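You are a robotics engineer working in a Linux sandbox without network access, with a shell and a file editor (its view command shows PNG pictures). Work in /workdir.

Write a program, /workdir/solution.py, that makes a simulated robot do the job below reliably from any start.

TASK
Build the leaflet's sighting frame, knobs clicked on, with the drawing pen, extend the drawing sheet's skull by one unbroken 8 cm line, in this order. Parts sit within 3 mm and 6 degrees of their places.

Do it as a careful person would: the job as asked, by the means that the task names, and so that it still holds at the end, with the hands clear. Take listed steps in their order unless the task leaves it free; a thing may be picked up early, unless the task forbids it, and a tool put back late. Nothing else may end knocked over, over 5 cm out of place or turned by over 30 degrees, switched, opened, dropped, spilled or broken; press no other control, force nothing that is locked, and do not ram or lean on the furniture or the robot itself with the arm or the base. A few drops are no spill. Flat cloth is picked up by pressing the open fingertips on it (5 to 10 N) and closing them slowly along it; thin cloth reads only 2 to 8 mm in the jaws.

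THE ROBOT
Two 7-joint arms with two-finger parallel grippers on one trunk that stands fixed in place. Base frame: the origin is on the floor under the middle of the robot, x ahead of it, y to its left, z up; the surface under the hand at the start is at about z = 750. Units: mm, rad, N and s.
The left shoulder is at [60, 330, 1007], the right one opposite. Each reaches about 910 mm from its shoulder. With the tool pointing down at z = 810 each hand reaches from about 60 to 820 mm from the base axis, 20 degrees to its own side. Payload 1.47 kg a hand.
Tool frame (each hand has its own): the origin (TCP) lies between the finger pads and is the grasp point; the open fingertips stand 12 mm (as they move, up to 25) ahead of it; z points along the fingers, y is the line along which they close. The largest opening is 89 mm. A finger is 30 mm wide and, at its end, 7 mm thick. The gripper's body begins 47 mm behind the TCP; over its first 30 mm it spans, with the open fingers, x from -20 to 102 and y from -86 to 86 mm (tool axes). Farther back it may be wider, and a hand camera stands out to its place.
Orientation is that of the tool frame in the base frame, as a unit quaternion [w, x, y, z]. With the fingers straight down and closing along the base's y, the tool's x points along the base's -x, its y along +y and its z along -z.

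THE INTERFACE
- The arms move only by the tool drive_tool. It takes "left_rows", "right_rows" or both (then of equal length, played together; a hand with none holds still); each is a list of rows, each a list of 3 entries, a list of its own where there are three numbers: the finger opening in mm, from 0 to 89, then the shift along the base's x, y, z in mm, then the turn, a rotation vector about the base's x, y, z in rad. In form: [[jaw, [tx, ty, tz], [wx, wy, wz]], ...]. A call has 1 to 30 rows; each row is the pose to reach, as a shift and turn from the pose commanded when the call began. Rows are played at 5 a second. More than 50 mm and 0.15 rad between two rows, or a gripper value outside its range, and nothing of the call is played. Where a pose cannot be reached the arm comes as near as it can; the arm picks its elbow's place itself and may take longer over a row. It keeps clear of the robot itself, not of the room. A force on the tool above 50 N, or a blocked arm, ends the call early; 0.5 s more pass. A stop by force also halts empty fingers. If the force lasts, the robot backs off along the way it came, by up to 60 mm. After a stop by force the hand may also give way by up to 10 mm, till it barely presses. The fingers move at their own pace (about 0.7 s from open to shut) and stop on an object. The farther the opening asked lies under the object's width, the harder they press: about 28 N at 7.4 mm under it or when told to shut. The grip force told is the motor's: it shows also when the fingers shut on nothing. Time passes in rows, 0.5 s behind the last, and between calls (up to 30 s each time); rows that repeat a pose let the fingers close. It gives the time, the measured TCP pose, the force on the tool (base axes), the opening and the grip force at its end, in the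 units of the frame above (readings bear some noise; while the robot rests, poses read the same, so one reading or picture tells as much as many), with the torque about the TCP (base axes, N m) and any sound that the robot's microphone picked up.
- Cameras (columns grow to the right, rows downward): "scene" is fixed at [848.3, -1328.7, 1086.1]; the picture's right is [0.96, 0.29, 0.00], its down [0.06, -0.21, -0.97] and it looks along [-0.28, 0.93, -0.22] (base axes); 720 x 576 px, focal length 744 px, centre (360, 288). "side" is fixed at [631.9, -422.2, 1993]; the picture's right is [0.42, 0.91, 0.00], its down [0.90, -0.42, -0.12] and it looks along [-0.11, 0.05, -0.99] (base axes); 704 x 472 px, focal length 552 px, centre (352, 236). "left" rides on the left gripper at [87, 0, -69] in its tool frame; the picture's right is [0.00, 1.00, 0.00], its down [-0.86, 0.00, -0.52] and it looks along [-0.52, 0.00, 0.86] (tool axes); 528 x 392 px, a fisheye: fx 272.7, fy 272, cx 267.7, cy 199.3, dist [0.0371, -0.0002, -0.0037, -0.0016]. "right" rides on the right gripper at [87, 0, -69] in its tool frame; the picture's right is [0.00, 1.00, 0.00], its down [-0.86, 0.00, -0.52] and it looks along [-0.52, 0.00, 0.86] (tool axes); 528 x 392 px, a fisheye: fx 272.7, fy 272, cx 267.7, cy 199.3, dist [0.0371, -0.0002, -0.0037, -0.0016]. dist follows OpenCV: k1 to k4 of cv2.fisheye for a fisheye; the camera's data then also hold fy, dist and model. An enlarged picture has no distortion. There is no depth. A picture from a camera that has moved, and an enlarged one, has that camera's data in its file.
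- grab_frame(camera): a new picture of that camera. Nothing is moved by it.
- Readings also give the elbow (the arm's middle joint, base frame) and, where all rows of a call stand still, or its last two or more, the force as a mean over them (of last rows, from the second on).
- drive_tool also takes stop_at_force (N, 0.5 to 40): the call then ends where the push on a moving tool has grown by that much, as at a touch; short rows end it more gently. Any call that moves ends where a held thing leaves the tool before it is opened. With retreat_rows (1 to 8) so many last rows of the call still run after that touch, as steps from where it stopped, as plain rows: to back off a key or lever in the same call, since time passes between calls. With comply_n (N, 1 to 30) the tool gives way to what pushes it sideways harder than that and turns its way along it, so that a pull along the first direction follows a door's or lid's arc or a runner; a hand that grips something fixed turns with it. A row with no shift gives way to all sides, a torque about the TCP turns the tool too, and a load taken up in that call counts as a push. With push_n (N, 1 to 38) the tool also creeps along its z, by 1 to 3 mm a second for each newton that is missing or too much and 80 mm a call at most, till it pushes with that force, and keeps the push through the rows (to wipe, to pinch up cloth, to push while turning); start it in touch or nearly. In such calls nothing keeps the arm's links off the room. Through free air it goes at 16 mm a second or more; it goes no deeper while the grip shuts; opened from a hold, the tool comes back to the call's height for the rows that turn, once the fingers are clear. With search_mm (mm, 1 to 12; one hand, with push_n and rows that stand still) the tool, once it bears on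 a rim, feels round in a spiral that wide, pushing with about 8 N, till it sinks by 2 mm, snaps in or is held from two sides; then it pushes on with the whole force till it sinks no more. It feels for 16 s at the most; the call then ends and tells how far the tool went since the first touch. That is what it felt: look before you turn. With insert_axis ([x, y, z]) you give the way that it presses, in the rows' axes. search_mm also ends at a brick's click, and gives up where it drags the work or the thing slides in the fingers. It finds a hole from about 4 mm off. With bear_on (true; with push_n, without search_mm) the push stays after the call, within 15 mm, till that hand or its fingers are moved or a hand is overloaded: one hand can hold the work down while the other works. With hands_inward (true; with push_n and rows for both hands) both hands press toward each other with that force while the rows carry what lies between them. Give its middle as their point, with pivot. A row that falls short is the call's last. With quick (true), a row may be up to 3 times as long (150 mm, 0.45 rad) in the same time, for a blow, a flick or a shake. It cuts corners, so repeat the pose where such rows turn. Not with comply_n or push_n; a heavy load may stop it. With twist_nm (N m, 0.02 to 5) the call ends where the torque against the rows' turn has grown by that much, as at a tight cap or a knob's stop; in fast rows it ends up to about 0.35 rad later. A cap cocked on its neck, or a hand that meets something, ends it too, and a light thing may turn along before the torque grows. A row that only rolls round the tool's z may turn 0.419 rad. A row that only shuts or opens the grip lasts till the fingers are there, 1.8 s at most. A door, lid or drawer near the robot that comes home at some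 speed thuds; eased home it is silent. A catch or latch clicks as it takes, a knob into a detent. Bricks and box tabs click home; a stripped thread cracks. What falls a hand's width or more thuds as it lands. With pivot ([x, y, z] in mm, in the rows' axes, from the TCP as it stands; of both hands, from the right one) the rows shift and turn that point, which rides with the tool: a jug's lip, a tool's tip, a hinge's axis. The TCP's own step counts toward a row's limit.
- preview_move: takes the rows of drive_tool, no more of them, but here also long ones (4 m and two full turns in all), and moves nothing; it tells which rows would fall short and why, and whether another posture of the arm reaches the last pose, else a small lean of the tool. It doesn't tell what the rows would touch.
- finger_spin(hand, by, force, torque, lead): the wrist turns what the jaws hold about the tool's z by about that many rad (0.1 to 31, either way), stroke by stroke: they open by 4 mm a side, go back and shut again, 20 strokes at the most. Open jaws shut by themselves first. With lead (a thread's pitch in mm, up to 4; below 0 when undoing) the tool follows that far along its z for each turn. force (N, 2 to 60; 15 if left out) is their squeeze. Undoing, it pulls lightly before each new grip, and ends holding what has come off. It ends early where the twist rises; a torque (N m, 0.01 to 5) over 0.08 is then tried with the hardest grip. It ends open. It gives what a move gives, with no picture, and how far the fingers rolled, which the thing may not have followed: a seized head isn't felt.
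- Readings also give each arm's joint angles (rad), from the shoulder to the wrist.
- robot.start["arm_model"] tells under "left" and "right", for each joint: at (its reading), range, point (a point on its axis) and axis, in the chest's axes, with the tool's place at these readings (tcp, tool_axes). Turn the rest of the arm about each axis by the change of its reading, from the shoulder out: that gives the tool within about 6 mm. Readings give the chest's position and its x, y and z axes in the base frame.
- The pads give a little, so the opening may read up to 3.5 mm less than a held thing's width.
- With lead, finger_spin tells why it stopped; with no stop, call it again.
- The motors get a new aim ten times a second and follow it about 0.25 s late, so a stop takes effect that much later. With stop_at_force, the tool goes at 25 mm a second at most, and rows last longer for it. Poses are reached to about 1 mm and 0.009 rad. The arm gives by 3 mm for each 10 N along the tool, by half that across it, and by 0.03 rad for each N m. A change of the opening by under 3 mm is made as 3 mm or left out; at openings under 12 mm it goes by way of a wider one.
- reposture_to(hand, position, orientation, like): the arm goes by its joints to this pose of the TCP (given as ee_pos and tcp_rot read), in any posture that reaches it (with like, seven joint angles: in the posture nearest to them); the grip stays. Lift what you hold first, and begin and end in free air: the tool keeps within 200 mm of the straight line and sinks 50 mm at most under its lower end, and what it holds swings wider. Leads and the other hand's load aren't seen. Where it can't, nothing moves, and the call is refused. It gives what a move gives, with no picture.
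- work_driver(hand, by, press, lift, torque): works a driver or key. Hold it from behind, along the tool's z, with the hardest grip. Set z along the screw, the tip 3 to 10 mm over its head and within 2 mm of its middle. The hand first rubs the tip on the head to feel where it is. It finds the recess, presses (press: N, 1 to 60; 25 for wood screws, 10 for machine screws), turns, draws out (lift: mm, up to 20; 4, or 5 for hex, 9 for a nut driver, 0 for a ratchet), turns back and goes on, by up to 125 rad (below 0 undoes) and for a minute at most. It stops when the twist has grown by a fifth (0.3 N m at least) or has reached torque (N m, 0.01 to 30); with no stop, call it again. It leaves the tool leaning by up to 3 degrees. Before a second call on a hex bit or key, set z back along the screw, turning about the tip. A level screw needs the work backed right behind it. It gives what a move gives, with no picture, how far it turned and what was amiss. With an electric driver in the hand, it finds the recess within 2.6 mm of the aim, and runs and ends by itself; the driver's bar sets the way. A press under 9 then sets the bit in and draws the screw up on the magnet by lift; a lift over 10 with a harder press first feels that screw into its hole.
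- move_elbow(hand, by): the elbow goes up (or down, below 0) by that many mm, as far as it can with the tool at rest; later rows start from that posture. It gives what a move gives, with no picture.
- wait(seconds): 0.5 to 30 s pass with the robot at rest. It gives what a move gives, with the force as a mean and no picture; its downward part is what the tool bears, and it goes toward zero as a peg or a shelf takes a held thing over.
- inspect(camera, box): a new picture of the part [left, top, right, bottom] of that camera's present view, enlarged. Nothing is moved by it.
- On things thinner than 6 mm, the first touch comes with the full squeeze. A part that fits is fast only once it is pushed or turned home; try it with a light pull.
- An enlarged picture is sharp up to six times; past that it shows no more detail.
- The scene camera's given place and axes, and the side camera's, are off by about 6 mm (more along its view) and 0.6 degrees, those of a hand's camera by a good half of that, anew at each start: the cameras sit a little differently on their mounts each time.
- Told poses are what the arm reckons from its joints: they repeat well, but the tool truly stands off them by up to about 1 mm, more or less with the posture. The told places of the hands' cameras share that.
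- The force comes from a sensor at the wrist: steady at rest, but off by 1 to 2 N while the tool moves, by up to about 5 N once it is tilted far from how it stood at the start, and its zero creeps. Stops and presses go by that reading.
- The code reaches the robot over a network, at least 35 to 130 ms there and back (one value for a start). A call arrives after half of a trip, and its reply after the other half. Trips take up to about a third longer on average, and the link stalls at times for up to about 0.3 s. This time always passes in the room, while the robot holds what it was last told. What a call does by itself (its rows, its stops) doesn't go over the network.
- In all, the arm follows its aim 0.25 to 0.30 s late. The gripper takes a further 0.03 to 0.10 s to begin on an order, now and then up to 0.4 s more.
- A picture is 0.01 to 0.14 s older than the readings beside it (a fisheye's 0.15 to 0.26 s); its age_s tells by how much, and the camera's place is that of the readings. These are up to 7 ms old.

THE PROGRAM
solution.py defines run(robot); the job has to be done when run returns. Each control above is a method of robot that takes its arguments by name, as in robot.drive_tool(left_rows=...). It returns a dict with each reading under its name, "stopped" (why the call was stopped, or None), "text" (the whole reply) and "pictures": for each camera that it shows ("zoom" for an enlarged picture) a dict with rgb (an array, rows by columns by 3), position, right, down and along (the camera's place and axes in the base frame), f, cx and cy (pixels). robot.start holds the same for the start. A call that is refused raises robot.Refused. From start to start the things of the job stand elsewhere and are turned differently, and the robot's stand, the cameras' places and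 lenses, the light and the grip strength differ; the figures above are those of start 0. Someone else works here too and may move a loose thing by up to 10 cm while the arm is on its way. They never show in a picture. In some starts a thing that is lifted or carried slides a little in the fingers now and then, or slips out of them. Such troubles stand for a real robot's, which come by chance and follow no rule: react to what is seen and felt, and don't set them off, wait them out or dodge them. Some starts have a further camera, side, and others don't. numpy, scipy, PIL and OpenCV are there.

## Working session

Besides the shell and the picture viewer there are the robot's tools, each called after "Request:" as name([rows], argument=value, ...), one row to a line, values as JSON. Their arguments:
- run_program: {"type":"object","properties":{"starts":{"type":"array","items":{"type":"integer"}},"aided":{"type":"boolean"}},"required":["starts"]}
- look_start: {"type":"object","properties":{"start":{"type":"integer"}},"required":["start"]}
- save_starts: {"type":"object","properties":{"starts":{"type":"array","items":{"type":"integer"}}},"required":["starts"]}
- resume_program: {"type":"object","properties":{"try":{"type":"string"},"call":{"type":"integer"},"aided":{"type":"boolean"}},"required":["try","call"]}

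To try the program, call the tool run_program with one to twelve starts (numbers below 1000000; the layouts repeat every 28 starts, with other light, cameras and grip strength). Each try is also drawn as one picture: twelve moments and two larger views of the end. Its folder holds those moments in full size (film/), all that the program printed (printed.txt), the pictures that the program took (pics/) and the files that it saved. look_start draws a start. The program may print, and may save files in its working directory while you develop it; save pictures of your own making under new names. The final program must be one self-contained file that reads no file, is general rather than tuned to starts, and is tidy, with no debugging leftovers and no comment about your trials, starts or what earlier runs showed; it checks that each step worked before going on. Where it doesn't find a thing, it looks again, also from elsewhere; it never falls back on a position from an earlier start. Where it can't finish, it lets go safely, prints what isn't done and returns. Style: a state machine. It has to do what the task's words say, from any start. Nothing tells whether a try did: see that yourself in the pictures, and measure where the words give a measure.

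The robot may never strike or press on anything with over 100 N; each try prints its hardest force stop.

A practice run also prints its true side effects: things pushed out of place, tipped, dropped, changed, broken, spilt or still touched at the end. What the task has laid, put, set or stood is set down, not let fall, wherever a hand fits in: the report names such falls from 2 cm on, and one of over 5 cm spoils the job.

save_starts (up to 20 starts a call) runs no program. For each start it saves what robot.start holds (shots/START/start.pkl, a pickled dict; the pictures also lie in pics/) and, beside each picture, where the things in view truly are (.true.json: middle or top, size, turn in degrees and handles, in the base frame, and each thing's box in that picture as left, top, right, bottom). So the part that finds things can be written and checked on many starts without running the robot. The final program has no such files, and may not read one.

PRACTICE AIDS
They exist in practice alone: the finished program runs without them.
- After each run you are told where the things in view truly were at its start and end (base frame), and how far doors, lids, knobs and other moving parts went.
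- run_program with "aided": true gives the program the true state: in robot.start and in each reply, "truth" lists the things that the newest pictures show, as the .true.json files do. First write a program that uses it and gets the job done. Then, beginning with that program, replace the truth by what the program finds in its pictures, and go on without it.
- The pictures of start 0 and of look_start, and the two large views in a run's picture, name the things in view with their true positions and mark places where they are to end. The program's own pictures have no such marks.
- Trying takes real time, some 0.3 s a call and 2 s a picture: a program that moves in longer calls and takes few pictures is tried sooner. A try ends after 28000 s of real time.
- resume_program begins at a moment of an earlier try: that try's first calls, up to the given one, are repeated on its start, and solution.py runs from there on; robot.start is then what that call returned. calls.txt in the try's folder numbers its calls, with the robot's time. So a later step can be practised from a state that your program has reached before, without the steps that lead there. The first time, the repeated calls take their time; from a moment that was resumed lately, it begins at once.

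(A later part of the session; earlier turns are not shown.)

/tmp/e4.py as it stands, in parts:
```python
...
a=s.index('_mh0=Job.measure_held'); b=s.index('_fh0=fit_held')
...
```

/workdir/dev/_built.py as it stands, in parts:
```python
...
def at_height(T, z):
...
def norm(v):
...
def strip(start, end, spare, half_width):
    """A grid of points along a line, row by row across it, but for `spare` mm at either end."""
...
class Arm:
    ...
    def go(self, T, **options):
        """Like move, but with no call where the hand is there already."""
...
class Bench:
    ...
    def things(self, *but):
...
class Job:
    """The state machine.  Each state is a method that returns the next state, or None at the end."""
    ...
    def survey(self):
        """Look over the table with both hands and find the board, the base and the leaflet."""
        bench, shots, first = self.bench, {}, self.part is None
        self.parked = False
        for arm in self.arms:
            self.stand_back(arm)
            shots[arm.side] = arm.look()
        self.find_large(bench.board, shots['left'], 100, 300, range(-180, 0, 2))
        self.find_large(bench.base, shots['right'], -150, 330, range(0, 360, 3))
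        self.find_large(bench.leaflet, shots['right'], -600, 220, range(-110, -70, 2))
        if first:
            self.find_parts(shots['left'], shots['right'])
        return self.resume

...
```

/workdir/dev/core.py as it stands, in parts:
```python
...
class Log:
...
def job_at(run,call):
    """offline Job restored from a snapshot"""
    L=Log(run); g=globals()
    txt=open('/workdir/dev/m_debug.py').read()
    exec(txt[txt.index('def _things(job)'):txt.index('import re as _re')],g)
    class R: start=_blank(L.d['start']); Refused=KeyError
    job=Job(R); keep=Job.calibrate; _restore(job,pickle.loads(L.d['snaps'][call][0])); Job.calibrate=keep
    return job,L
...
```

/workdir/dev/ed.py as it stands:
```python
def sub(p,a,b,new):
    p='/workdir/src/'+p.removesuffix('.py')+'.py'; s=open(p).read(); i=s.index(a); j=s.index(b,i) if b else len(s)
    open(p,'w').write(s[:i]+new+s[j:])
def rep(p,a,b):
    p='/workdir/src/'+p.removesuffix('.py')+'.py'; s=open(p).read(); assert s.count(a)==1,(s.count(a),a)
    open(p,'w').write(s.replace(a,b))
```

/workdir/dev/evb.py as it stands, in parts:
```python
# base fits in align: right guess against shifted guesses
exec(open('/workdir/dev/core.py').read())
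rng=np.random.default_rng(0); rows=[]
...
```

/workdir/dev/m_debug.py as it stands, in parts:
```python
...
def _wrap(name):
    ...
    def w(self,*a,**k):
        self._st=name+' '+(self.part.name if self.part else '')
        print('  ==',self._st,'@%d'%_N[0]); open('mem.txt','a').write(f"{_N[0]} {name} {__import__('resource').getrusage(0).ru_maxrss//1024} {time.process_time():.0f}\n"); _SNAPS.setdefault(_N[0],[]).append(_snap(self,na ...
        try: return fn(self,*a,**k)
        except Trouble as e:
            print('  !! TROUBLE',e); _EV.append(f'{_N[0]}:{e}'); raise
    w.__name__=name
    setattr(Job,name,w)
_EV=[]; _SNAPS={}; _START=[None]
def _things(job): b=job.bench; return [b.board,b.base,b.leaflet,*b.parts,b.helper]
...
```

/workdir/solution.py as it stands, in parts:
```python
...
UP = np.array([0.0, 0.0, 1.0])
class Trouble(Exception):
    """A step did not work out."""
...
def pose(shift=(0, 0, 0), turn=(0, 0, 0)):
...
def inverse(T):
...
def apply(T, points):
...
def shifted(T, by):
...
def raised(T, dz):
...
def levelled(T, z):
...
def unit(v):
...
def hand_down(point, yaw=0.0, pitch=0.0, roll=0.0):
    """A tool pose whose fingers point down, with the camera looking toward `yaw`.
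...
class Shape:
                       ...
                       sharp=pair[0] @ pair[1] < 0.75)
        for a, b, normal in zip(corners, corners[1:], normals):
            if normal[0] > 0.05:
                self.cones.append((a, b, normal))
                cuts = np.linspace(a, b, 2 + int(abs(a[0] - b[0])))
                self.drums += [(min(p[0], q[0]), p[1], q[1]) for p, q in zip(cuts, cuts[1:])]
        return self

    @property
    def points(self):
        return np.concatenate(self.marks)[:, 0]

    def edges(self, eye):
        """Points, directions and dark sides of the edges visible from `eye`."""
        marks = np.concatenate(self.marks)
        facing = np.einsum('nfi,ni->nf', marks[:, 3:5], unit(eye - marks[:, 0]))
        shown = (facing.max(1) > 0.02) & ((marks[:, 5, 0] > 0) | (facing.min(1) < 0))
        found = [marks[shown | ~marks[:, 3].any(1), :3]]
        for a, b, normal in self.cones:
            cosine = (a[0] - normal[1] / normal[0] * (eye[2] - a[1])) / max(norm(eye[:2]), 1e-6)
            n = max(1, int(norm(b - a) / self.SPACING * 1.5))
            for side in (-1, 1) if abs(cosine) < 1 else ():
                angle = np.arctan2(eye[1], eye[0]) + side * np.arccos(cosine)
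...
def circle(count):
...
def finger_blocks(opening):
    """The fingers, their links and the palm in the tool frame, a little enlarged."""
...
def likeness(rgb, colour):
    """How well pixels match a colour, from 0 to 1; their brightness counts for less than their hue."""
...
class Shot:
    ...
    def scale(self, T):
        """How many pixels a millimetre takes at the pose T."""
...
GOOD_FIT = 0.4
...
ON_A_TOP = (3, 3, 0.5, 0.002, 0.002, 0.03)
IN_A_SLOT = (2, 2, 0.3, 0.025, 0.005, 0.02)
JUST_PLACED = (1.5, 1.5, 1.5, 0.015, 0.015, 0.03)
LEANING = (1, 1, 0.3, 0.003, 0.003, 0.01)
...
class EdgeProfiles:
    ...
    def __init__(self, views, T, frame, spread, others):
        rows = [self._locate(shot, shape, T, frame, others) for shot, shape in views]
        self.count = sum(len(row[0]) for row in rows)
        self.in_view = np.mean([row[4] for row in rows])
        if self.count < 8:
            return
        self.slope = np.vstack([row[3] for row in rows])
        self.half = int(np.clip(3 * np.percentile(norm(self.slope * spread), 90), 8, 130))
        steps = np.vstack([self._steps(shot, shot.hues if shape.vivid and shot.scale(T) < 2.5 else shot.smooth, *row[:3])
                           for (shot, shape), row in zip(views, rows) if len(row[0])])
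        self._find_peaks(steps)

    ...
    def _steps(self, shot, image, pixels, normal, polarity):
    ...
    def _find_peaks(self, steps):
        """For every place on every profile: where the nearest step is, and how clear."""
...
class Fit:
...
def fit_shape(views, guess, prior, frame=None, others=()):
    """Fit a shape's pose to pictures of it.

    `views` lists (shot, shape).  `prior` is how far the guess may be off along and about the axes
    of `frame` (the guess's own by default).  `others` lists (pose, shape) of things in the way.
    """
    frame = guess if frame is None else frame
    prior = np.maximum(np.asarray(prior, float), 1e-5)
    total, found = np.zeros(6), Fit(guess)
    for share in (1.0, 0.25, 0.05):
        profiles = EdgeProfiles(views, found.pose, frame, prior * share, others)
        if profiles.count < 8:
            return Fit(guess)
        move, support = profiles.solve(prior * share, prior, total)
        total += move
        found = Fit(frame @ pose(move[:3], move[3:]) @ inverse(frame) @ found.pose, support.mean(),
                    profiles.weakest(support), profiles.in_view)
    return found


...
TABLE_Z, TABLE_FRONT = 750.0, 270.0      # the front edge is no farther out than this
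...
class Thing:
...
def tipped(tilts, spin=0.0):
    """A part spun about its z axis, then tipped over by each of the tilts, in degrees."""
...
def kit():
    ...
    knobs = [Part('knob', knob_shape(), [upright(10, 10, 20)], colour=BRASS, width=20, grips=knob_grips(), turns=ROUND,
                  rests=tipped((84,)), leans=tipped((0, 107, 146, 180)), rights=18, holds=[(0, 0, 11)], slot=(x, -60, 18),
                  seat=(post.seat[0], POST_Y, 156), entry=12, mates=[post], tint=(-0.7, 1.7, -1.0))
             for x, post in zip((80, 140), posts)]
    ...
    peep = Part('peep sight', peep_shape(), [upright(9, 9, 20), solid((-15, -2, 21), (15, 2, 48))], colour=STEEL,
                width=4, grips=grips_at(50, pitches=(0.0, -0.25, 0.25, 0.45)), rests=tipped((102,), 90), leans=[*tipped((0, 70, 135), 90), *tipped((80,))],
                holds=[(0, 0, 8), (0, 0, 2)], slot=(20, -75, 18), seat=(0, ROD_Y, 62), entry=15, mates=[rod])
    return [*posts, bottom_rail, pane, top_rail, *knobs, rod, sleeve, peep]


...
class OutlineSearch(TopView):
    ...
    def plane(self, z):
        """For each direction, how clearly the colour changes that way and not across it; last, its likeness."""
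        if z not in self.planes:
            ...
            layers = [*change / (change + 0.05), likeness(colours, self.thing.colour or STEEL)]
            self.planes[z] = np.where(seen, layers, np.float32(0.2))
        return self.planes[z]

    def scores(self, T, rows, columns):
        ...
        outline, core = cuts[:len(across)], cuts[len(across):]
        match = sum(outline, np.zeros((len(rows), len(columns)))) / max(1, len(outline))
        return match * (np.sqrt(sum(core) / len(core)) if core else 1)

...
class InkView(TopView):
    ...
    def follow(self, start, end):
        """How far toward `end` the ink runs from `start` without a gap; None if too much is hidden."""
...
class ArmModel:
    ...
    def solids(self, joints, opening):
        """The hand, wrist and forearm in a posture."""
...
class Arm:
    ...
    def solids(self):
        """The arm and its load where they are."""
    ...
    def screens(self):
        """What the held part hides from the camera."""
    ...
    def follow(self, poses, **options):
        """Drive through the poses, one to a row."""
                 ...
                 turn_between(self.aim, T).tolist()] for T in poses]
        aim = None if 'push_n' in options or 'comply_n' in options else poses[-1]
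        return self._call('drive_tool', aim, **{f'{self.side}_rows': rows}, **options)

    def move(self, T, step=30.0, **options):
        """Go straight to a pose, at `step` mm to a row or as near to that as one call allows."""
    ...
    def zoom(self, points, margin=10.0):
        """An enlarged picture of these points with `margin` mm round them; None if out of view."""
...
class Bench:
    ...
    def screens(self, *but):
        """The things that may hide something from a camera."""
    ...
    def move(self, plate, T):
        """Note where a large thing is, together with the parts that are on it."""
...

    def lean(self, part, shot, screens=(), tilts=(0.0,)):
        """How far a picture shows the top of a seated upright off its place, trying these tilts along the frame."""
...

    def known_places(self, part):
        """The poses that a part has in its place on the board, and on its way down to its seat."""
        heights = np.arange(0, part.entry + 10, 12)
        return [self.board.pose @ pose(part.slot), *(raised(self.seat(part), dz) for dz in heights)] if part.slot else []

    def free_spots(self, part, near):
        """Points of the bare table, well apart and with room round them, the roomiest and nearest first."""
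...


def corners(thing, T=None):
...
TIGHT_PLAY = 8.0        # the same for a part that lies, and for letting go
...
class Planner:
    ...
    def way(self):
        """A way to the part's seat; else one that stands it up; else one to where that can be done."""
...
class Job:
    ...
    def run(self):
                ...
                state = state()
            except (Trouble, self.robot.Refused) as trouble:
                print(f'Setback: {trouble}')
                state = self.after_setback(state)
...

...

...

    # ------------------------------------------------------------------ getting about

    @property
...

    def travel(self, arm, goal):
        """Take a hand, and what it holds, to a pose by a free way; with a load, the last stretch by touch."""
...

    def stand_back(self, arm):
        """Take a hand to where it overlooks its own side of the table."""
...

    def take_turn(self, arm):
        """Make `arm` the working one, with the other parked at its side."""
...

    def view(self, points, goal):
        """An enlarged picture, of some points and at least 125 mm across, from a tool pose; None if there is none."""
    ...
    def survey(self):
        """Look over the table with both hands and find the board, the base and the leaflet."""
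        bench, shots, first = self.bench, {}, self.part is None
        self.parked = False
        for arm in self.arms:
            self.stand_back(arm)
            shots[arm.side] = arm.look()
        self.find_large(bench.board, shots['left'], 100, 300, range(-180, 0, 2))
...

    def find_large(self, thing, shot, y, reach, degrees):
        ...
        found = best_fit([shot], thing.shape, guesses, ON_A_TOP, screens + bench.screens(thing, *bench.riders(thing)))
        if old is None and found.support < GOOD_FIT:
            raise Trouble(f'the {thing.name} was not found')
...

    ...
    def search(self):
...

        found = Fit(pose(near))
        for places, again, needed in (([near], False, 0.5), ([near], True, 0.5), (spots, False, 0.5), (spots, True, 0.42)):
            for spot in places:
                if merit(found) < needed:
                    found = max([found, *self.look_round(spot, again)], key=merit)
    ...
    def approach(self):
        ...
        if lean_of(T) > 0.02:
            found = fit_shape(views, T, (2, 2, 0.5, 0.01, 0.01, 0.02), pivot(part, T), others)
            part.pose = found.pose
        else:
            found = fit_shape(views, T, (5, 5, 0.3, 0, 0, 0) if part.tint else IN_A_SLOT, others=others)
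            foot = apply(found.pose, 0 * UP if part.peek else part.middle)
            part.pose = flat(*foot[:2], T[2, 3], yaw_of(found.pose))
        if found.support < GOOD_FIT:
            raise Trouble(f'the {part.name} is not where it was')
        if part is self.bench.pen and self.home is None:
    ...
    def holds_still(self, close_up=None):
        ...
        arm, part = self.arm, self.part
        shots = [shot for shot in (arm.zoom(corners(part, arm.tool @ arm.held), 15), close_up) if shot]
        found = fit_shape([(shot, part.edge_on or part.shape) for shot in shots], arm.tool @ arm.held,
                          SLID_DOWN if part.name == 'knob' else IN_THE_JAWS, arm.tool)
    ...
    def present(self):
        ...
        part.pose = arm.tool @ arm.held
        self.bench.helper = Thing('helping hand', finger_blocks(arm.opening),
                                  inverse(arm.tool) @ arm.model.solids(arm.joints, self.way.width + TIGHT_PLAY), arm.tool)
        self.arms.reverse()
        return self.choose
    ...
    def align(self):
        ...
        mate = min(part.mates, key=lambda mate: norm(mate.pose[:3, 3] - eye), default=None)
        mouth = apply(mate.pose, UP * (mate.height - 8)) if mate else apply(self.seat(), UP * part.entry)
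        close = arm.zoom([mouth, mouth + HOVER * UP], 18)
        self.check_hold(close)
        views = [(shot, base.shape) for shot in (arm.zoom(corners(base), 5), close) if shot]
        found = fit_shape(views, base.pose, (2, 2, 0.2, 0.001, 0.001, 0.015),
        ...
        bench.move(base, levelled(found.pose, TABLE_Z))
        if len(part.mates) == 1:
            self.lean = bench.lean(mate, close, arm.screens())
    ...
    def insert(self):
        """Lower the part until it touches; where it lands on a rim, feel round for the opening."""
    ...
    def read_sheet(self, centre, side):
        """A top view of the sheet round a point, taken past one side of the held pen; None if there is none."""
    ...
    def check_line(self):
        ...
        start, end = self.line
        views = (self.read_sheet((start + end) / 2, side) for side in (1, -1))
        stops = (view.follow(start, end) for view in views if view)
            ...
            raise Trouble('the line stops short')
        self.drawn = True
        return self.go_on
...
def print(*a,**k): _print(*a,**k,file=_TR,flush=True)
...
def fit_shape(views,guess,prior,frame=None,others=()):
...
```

```bash
cd /workdir && cat > /tmp/ed1.py <<'EOF'
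import sys; sys.path.insert(0,'/workdir/dev')
from ed import *
# --- faint fits
rep('j_job','''    # ------------------------------------------------------------------ getting about
''','''    def trusts(self, fit):
        """Whether a fit is good enough.  After a miss all has been looked over anew, so a fainter one will do."""
        return fit.support > GOOD_FIT - 0.04 * min(self.misses, 3)

    # ------------------------------------------------------------------ getting about
''')
rep('j_job','''        if old is None and found.support < GOOD_FIT:''','''        if old is None and not self.trusts(found):''')
rep('j_job','''        if found.support < GOOD_FIT:
            raise Trouble(f'the {part.name} is not where it was')''','''        if not self.trusts(found):
            raise Trouble(f'the {part.name} is not where it was')''')
sub('j_job','''        views = [(shot, base.shape) for shot in (arm.zoom(corners(base), 5), close) if shot]''','''        if len(part.mates) == 1:''',
'''        views = [(shot, base.shape) for shot in (arm.zoom(corners(base), 5), close)]
        found = fit_shape(views, base.pose, AS_IT_WAS, others=[*bench.screens(base), *arm.screens()])
        if self.trusts(found):
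            bench.move(base, levelled(found.pose, TABLE_Z))
        elif mate is None or bench.fit_seated(mate, close, arm.screens()).support < GOOD_FIT:
            raise Trouble('the base is not where it was')
''')
rep('c_fit','''IN_A_SLOT =''','''AS_IT_WAS = (2, 2, 0.2, 0.001, 0.001, 0.015)
IN_A_SLOT =''')
rep('c_fit','''JUST_PLACED =''','''STANDING_FREE = (5, 5, 0.3, 0, 0, 0)
LYING = (2, 2, 0.5, 0.01, 0.01, 0.02)
JUST_PLACED =''')
rep('j_job','''(2, 2, 0.5, 0.01, 0.01, 0.02)''','LYING')
rep('j_job','''(5, 5, 0.3, 0, 0, 0) if''','STANDING_FREE if')
rep('c_fit','''    `views` lists (shot, shape).  `prior` is how far the guess may be off along and about the axes
    of `frame` (the guess's own by default).  `others` lists (pose, shape) of things in the way.
    """
''','''    `views` lists (shot, shape), with None for a shot that could not be had.  `prior` is how far the guess may be
    off along and about the axes of `frame` (the guess's own by default).  `others` lists (pose, shape) of things
    in the way.
    """
    views = [(shot, shape) for shot, shape in views if shot]
    if not views:
        return Fit(guess)
''')
rep('j_job','''        shots = [shot for shot in (arm.zoom(corners(part, arm.tool @ arm.held), 15), close_up) if shot]
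''','''        shots = arm.zoom(corners(part, arm.tool @ arm.held), 15), close_up
''')
sub('g_bench','''    def lean(self, part, shot''','''    def known_places''','''    def fit_seated(self, part, shot, screens=(), tilts=(0.0,)):
        """Fit a seated upright to a picture of its top, trying these tilts outward along the frame."""
        poses = [self.seat(part) @ pose(turn=(0, tilt * np.sign(part.seat[0]), 0)) for tilt in tilts]
        others = [*self.screens(part), *screens]
        return max((fit_shape([(shot, part.shape)], T, LEANING, pose(apply(T, part.top)), others) for T in poses),
                   key=lambda fit: fit.support)

    def lean(self, part, shot, screens=(), tilts=(0.0,)):
        """How far a picture shows the top of a seated upright off its place."""
        found = self.fit_seated(part, shot, screens, tilts)
        return apply(found.pose - self.seat(part), part.top) * (1, 1, 0) * (found.support > GOOD_FIT)

''')
sub('g_bench','''        heights = np.arange(0, part.entry + 10, 12)''','''    def free_spots''','''        if not part.slot:
            return []
        heights = np.arange(0, part.entry + 10, 12)
        return [self.board.pose @ pose(part.slot), *(raised(self.seat(part), dz) for dz in heights)]

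''')
rep('d_parts','''    @property
    def size(self):''','''    @property
    def top(self):
        """Where on its axis it guides the parts that go over it."""
        return UP * (self.height - 8)

    @property
    def size(self):''')
rep('j_job','''apply(mate.pose, UP * (mate.height - 8))''','''apply(mate.pose, mate.top)''')
# --- survey from elsewhere
sub('j_job','''    def stand_back(self, arm):''','''    def take_turn''','''    def stand_back(self, arm, shift=0 * UP):
        """Take a hand to where it overlooks its own side of the table."""
        self.travel(arm, shifted(hand_down((400, 170 if arm.side == 'left' else -220, 1090), 0.0, 0.35), shift))

''')
rep('j_job','''        """Look over the table with both hands and find the board, the base and the leaflet."""
        bench, shots, first = self.bench, {}, self.part is None
        self.parked = False
        for arm in self.arms:
            self.stand_back(arm)
''','''        """Look over the table with both hands for the board, the base and the leaflet; again, from elsewhere."""
        bench, shots, first = self.bench, {}, self.part is None
        self.parked = False
        for arm in self.arms:
            self.stand_back(arm, 70 * circle(5)[self.setbacks % 5] * (first and self.setbacks > 0))
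''')
# --- any failure is a setback
rep('j_job','''            except (Trouble, self.robot.Refused) as trouble:
''','''            except Exception as trouble:        # however a step fails, the hands have to end up safe
''')
# --- memory
rep('e_search','''        """For each direction, how clearly the colour changes that way and not across it; last, its likeness."""''',
'''        """For each direction, how clearly the colour changes that way and not across; last, its likeness.  In %."""''')
rep('e_search','''np.where(seen, layers, np.float32(0.2))''','''np.rint(100 * np.where(seen, layers, np.float32(0.2))).astype(np.uint8)''')
rep('e_search','''        match = sum(outline, np.zeros((len(rows), len(columns)))) / max(1, len(outline))
        return match * (np.sqrt(sum(core) / len(core)) if core else 1)''','''        match = np.mean(outline, 0) / 100 if outline else np.zeros((len(rows), len(columns)))
        return match * (np.sqrt(np.mean(core, 0) / 100) if core else 1)''')
# --- the line is checked from more places
sub('j_job','''        views = (self.read_sheet((start + end) / 2, side) for side in (1, -1))''','''        self.drawn = True''',
'''        heading = unit(end - start)
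        views = (self.read_sheet((start + end) / 2 + offset, side)
                 for offset in [0 * UP, *50 * circle(4)] for side in (1, -1))
        stops = (view.follow(start, end) for view in views if view)
        stop = next((stop for stop in stops if stop is not None), None)
        if stop is None:
            print('The line is drawn, but it cannot be seen whole.')
        elif (end - stop) @ heading > 6:
            self.lines = [(stop - heading, stop + (end - stop) @ heading * heading)]
            raise Trouble('the line stops short')
''')
# --- long lines
rep('c_fit','''        steps = np.vstack([self._steps(shot, shot.hues if shape.vivid and shot.scale(T) < 2.5 else shot.smooth, *row[:3])
                           for (shot, shape), row in zip(views, rows) if len(row[0])])
        self._find_peaks(steps)''','''        steps = [self._steps(shot, shot.hues if shape.vivid and shot.scale(T) < 2.5 else shot.smooth, *row[:3])
                 for (shot, shape), row in zip(views, rows) if len(row[0])]
        self._find_peaks(np.vstack(steps))''')
rep('d_parts','''rights=18, holds=[(0, 0, 11)], slot=(x, -60, 18),
                  seat=''','''rights=18, holds=[(0, 0, 11)],
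                  slot=(x, -60, 18), seat=''')
rep('d_parts','''rests=tipped((102,), 90), leans=[*tipped((0, 70, 135), 90), *tipped((80,))],
                holds=[(0, 0, 8), (0, 0, 2)], slot''','''rests=tipped((102,), 90),
                leans=[*tipped((0, 70, 135), 90), *tipped((80,))], holds=[(0, 0, 8), (0, 0, 2)],
                slot''')
rep('j_job','''        found = Fit(pose(near))
        for places, again, needed in (([near], False, 0.5), ([near], True, 0.5), (spots, False, 0.5), (spots, True, 0.42)):
''','''        found = Fit(pose(near))
        rounds = ([near], False, 0.5), ([near], True, 0.5), (spots, False, 0.5), (spots, True, 0.42)
        for places, again, needed in rounds:
''')
rep('j_job','''        self.bench.helper = Thing('helping hand', finger_blocks(arm.opening),
                                  inverse(arm.tool) @ arm.model.solids(arm.joints, self.way.width + TIGHT_PLAY), arm.tool)
''','''        solids = inverse(arm.tool) @ arm.model.solids(arm.joints, self.way.width + TIGHT_PLAY)
        self.bench.helper = Thing('helping hand', finger_blocks(arm.opening), solids, arm.tool)
''')
rep('f_arm',"""'push_n' in options or 'comply_n' in options""","""'push_n' in options""")
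EOF
python /tmp/ed1.py && python dev/build.py && awk 'length>120{print FILENAME": "FNR": "length}' src/*.py; python -m pyflakes solution.py 2>&1 | head; python - <<'EOF'
import ast,re,collections
s=open('/workdir/solution.py').read(); t=ast.parse(s)
names=[n.name for n in ast.walk(t) if isinstance(n,(ast.FunctionDef,ast.ClassDef))]
names+=[x.id for n in t.body if isinstance(n,ast.Assign) for tg in n.targets for x in ast.walk(tg) if isinstance(x,ast.Name)]
names+=[n.target.id for n in ast.walk(t) if isinstance(n,ast.AnnAssign)]
names+=[n.attr for n in ast.walk(t) if isinstance(n,ast.Attribute) and isinstance(n.ctx,ast.Store)]
loads=collections.Counter([n.id for n in ast.walk(t) if isinstance(n,ast.Name) and isinstance(n.ctx,ast.Load)]+[n.attr for n in ast.walk(t) if isinstance(n,ast.Attribute) and isinstance(n.ctx,ast.Load)])
print('unused',sorted({n for n in names if not loads[n]}))
for f in ast.walk(t):
    if isinstance(f,ast.FunctionDef):
        st={n.id for n in ast.walk(f) if isinstance(n,ast.Name) and isinstance(n.ctx,ast.Store)}|{a.arg for a in f.args.args}
        ld={n.id for n in ast.walk(f) if isinstance(n,ast.Name) and isinstance(n.ctx,ast.Load)}
        if st-ld-{'_','self'}: print(f.name,st-ld-{'_','self'})
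EOF
```

```text
python3.13: No module named pyflakes
unused []
```

```bash
cd /workdir && export OMP_NUM_THREADS=1 OPENBLAS_NUM_THREADS=1; cat > /tmp/ed2.py <<'EOF'
import sys; sys.path.insert(0,'/workdir/dev')
from ed import *
sub('j_job','''    def stand_back(self, arm, shift''','''    def take_turn''','''    def stand_back(self, arm):
        """Take a hand to where it overlooks its side of the table; until the job is begun, elsewhere each time."""
        shift = 70 * circle(5)[self.setbacks % 5] * (self.part is None and self.setbacks > 0)
        self.travel(arm, hand_down(shift + (400, 170 if arm.side == 'left' else -220, 1090), 0.0, 0.35))

''')
rep('j_job','''self.stand_back(arm, 70 * circle(5)[self.setbacks % 5] * (first and self.setbacks > 0))''','self.stand_back(arm)')
rep('j_job','''"""Look over the table with both hands for the board, the base and the leaflet; again, from elsewhere."""''','''"""Look over the table with both hands and find the board, the base and the leaflet."""''')
rep('j_job','''        for arm in self.arms:
            arm.go(at_height(arm.aim, max(arm.aim[2, 3], 1090)))
''','''        """Find how the cameras sit on the hands."""
        for arm in self.arms:
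            arm.go(at_height(arm.aim, max(arm.aim[2, 3], 1090)))
            if self.setbacks:
                self.stand_back(arm)
''')
rep('j_job','''        bench, shots, first = self.bench, {}, self.part is None
''','''        bench, shots = self.bench, {}
''')
rep('j_job','''        if first:
            self.find_parts''','''        if self.part is None:
            self.find_parts''')
EOF
python /tmp/ed2.py; cat > dev/evsv.py <<'EOF'
# first survey, offline, against the logged result
exec(open('/workdir/dev/core.py').read())
import resource
for d in sorted(x for r in sys.argv[1:] for x in glob.glob(f'/workdir/runs/{r}*')):
    run=os.path.basename(d)
    if not os.path.exists(d+'/log.pkl'): continue
    L=Log(run); c=[c for c,sn in L.d['snaps'].items() if pickle.loads(sn[0])['state']=='resume'][0]
    ref,_=job_at(run,c); ids=[i for i,r in enumerate(L.raw) if r[5].strip()=='survey'][:2]
    job=Job(ref.robot); job.stand_back=lambda arm:None
    for a,i in zip(job.arms,ids): a.look=lambda i=i:L.shot(i)
    t=time.process_time(); job.survey()
    print(run,[round(float(norm((a.pose-b.pose)[:3,3])),1) for a,b in zip(job.bench.things(),ref.bench.things())][2:],'%.0fs'%(time.process_time()-t),resource.getrusage(0).ru_maxrss//1024,flush=True)
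EOF
(python dev/evsv.py 044 042 > /tmp/a.txt &  python dev/evsv.py 036 035 > /tmp/b.txt; wait); cat /tmp/a.txt /tmp/b.txt
```

```text
042_start60 [0.0, 0.0, 0.0, 0.0, 0.0, 0.0, 0.0, 0.0, 0.0, 0.0, 0.0, 0.0, 0.0] 7s 318
042_start61 [0.0, 0.0, 0.0, 0.0, 0.0, 0.0, 0.0, 0.0, 0.0, 0.0, 0.0, 0.0, 0.0] 8s 326
042_start62 [0.0, 0.0, 0.0, 0.0, 0.0, 0.0, 0.0, 0.0, 0.0, 0.0, 0.0, 0.0, 0.0] 7s 334
042_start63 [0.0, 0.0, 0.0, 0.0, 0.0, 0.0, 0.0, 0.0, 0.0, 0.0, 0.0, 0.0, 0.0] 7s 334
042_start64 [0.0, 0.0, 0.0, 0.0, 0.0, 0.0, 0.0, 0.0, 0.0, 0.0, 0.0, 0.0, 0.0] 7s 334
042_start65 [0.0, 0.0, 0.0, 0.0, 0.0, 0.0, 0.0, 0.0, 0.0, 0.0, 0.0, 0.0, 0.0] 8s 334
042_start66 [0.0, 0.0, 0.0, 0.0, 0.0, 0.0, 0.0, 0.0, 0.0, 0.0, 0.0, 0.0, 0.0] 7s 334
042_start67 [0.0, 0.0, 0.0, 0.0, 0.0, 0.0, 0.0, 0.0, 0.0, 0.0, 0.0, 0.0, 0.0] 7s 334
042_start69 [0.0, 0.0, 0.0, 0.0, 0.0, 0.0, 0.0, 0.0, 0.0, 0.0, 0.0, 0.0, 0.0] 8s 335
044_start47 [0.0, 0.0, 0.0, 0.0, 0.0, 0.0, 0.0, 0.0, 0.0, 0.0, 0.0, 0.0, 0.0] 7s 392
044_start55 [0.0, 0.0, 0.0, 0.0, 0.0, 0.0, 0.0, 0.0, 0.0, 0.0, 0.0, 0.0, 0.0] 6s 392
044_start59 [0.0, 0.0, 0.0, 0.0, 0.0, 0.0, 0.0, 0.0, 0.0, 0.0, 0.0, 0.0, 0.0] 7s 392
044_start68 [0.0, 0.0, 0.0, 0.0, 0.0, 0.0, 0.0, 0.0, 0.0, 0.0, 0.0, 0.0, 0.0] 7s 392
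044_start70 [0.0, 0.0, 0.0, 0.0, 0.0, 0.0, 0.0, 0.0, 0.0, 0.0, 0.0, 0.0, 0.0] 7s 392
044_start71 [0.0, 0.0, 0.0, 0.0, 0.0, 0.0, 0.0, 0.0, 0.0, 0.0, 0.0, 0.0, 0.0] 5s 392
035_start40 [0.0, 0.0, 0.0, 0.0, 0.0, 0.0, 0.0, 0.0, 0.0, 0.0, 0.0, 0.0, 0.0] 7s 371
036_start48 [0.0, 0.0, 0.0, 0.0, 0.0, 0.0, 0.0, 0.0, 0.0, 0.0, 0.0, 0.0, 0.0] 7s 371
036_start49 [0.0, 0.0, 0.0, 0.0, 0.0, 0.0, 0.0, 0.0, 0.0, 0.0, 0.0, 0.0, 0.0] 8s 371
036_start50 [0.0, 0.0, 0.0, 0.0, 0.0, 0.0, 0.0, 0.0, 0.0, 0.0, 0.0, 0.0, 0.0] 7s 371
036_start51 [0.0, 0.0, 0.0, 0.0, 0.0, 0.0, 0.0, 0.0, 0.0, 0.0, 0.0, 0.0, 0.0] 7s 371
036_start52 [0.0, 0.0, 0.0, 0.0, 0.0, 0.0, 0.0, 0.0, 0.0, 0.0, 0.0, 0.0, 0.0] 7s 371
036_start53 [0.0, 0.0, 0.0, 0.0, 0.0, 0.0, 0.0, 0.0, 0.0, 0.0, 0.0, 0.0, 0.0] 7s 371
036_start55 [0.0, 0.0, 0.0, 0.0, 0.0, 0.0, 0.0, 0.0, 0.0, 0.0, 0.0, 0.0, 0.0] 7s 371
036_start56 [0.0, 0.0, 0.0, 0.0, 0.0, 0.0, 0.0, 0.0, 0.0, 0.0, 0.0, 0.0, 0.0] 8s 371
036_start57 [0.0, 0.0, 0.0, 0.0, 0.0, 0.0, 0.0, 0.0, 0.0, 0.0, 0.0, 0.0, 0.0] 7s 371
036_start59 [0.0, 0.0, 0.0, 0.0, 0.0, 0.0, 0.0, 0.0, 0.0, 0.0, 0.0, 0.0, 0.0] 7s 371
```

```bash
cd /workdir && python - <<'EOF'
p='dev/m_debug.py'; s=open(p).read()
s=s.replace("""            print('  !! TROUBLE',e); _EV.append(f'{_N[0]}:{e}'); raise
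""","""            print('  !! TROUBLE',e); _EV.append(f'{_N[0]}:{e}'); raise
        except Exception as e:
            print('  !! CRASH',_tb.format_exc()[-900:]); _EV.append(f'{_N[0]}:CRASH {e!r}'[:120]); raise
""")
open(p,'w').write(s)
EOF
cp -r src old/src_045; python dev/build.py dev/m_debug.py && grep -n "^_STATES" solution.py
```

```text
2500:_STATES='align approach brace calibrate carry check check_line choose drag draw examine give_up go_on grasp insert lay lift poise present press read_sketch recover release resume search set_down survey take_over take_stock tip_up true_up use withdraw'
```

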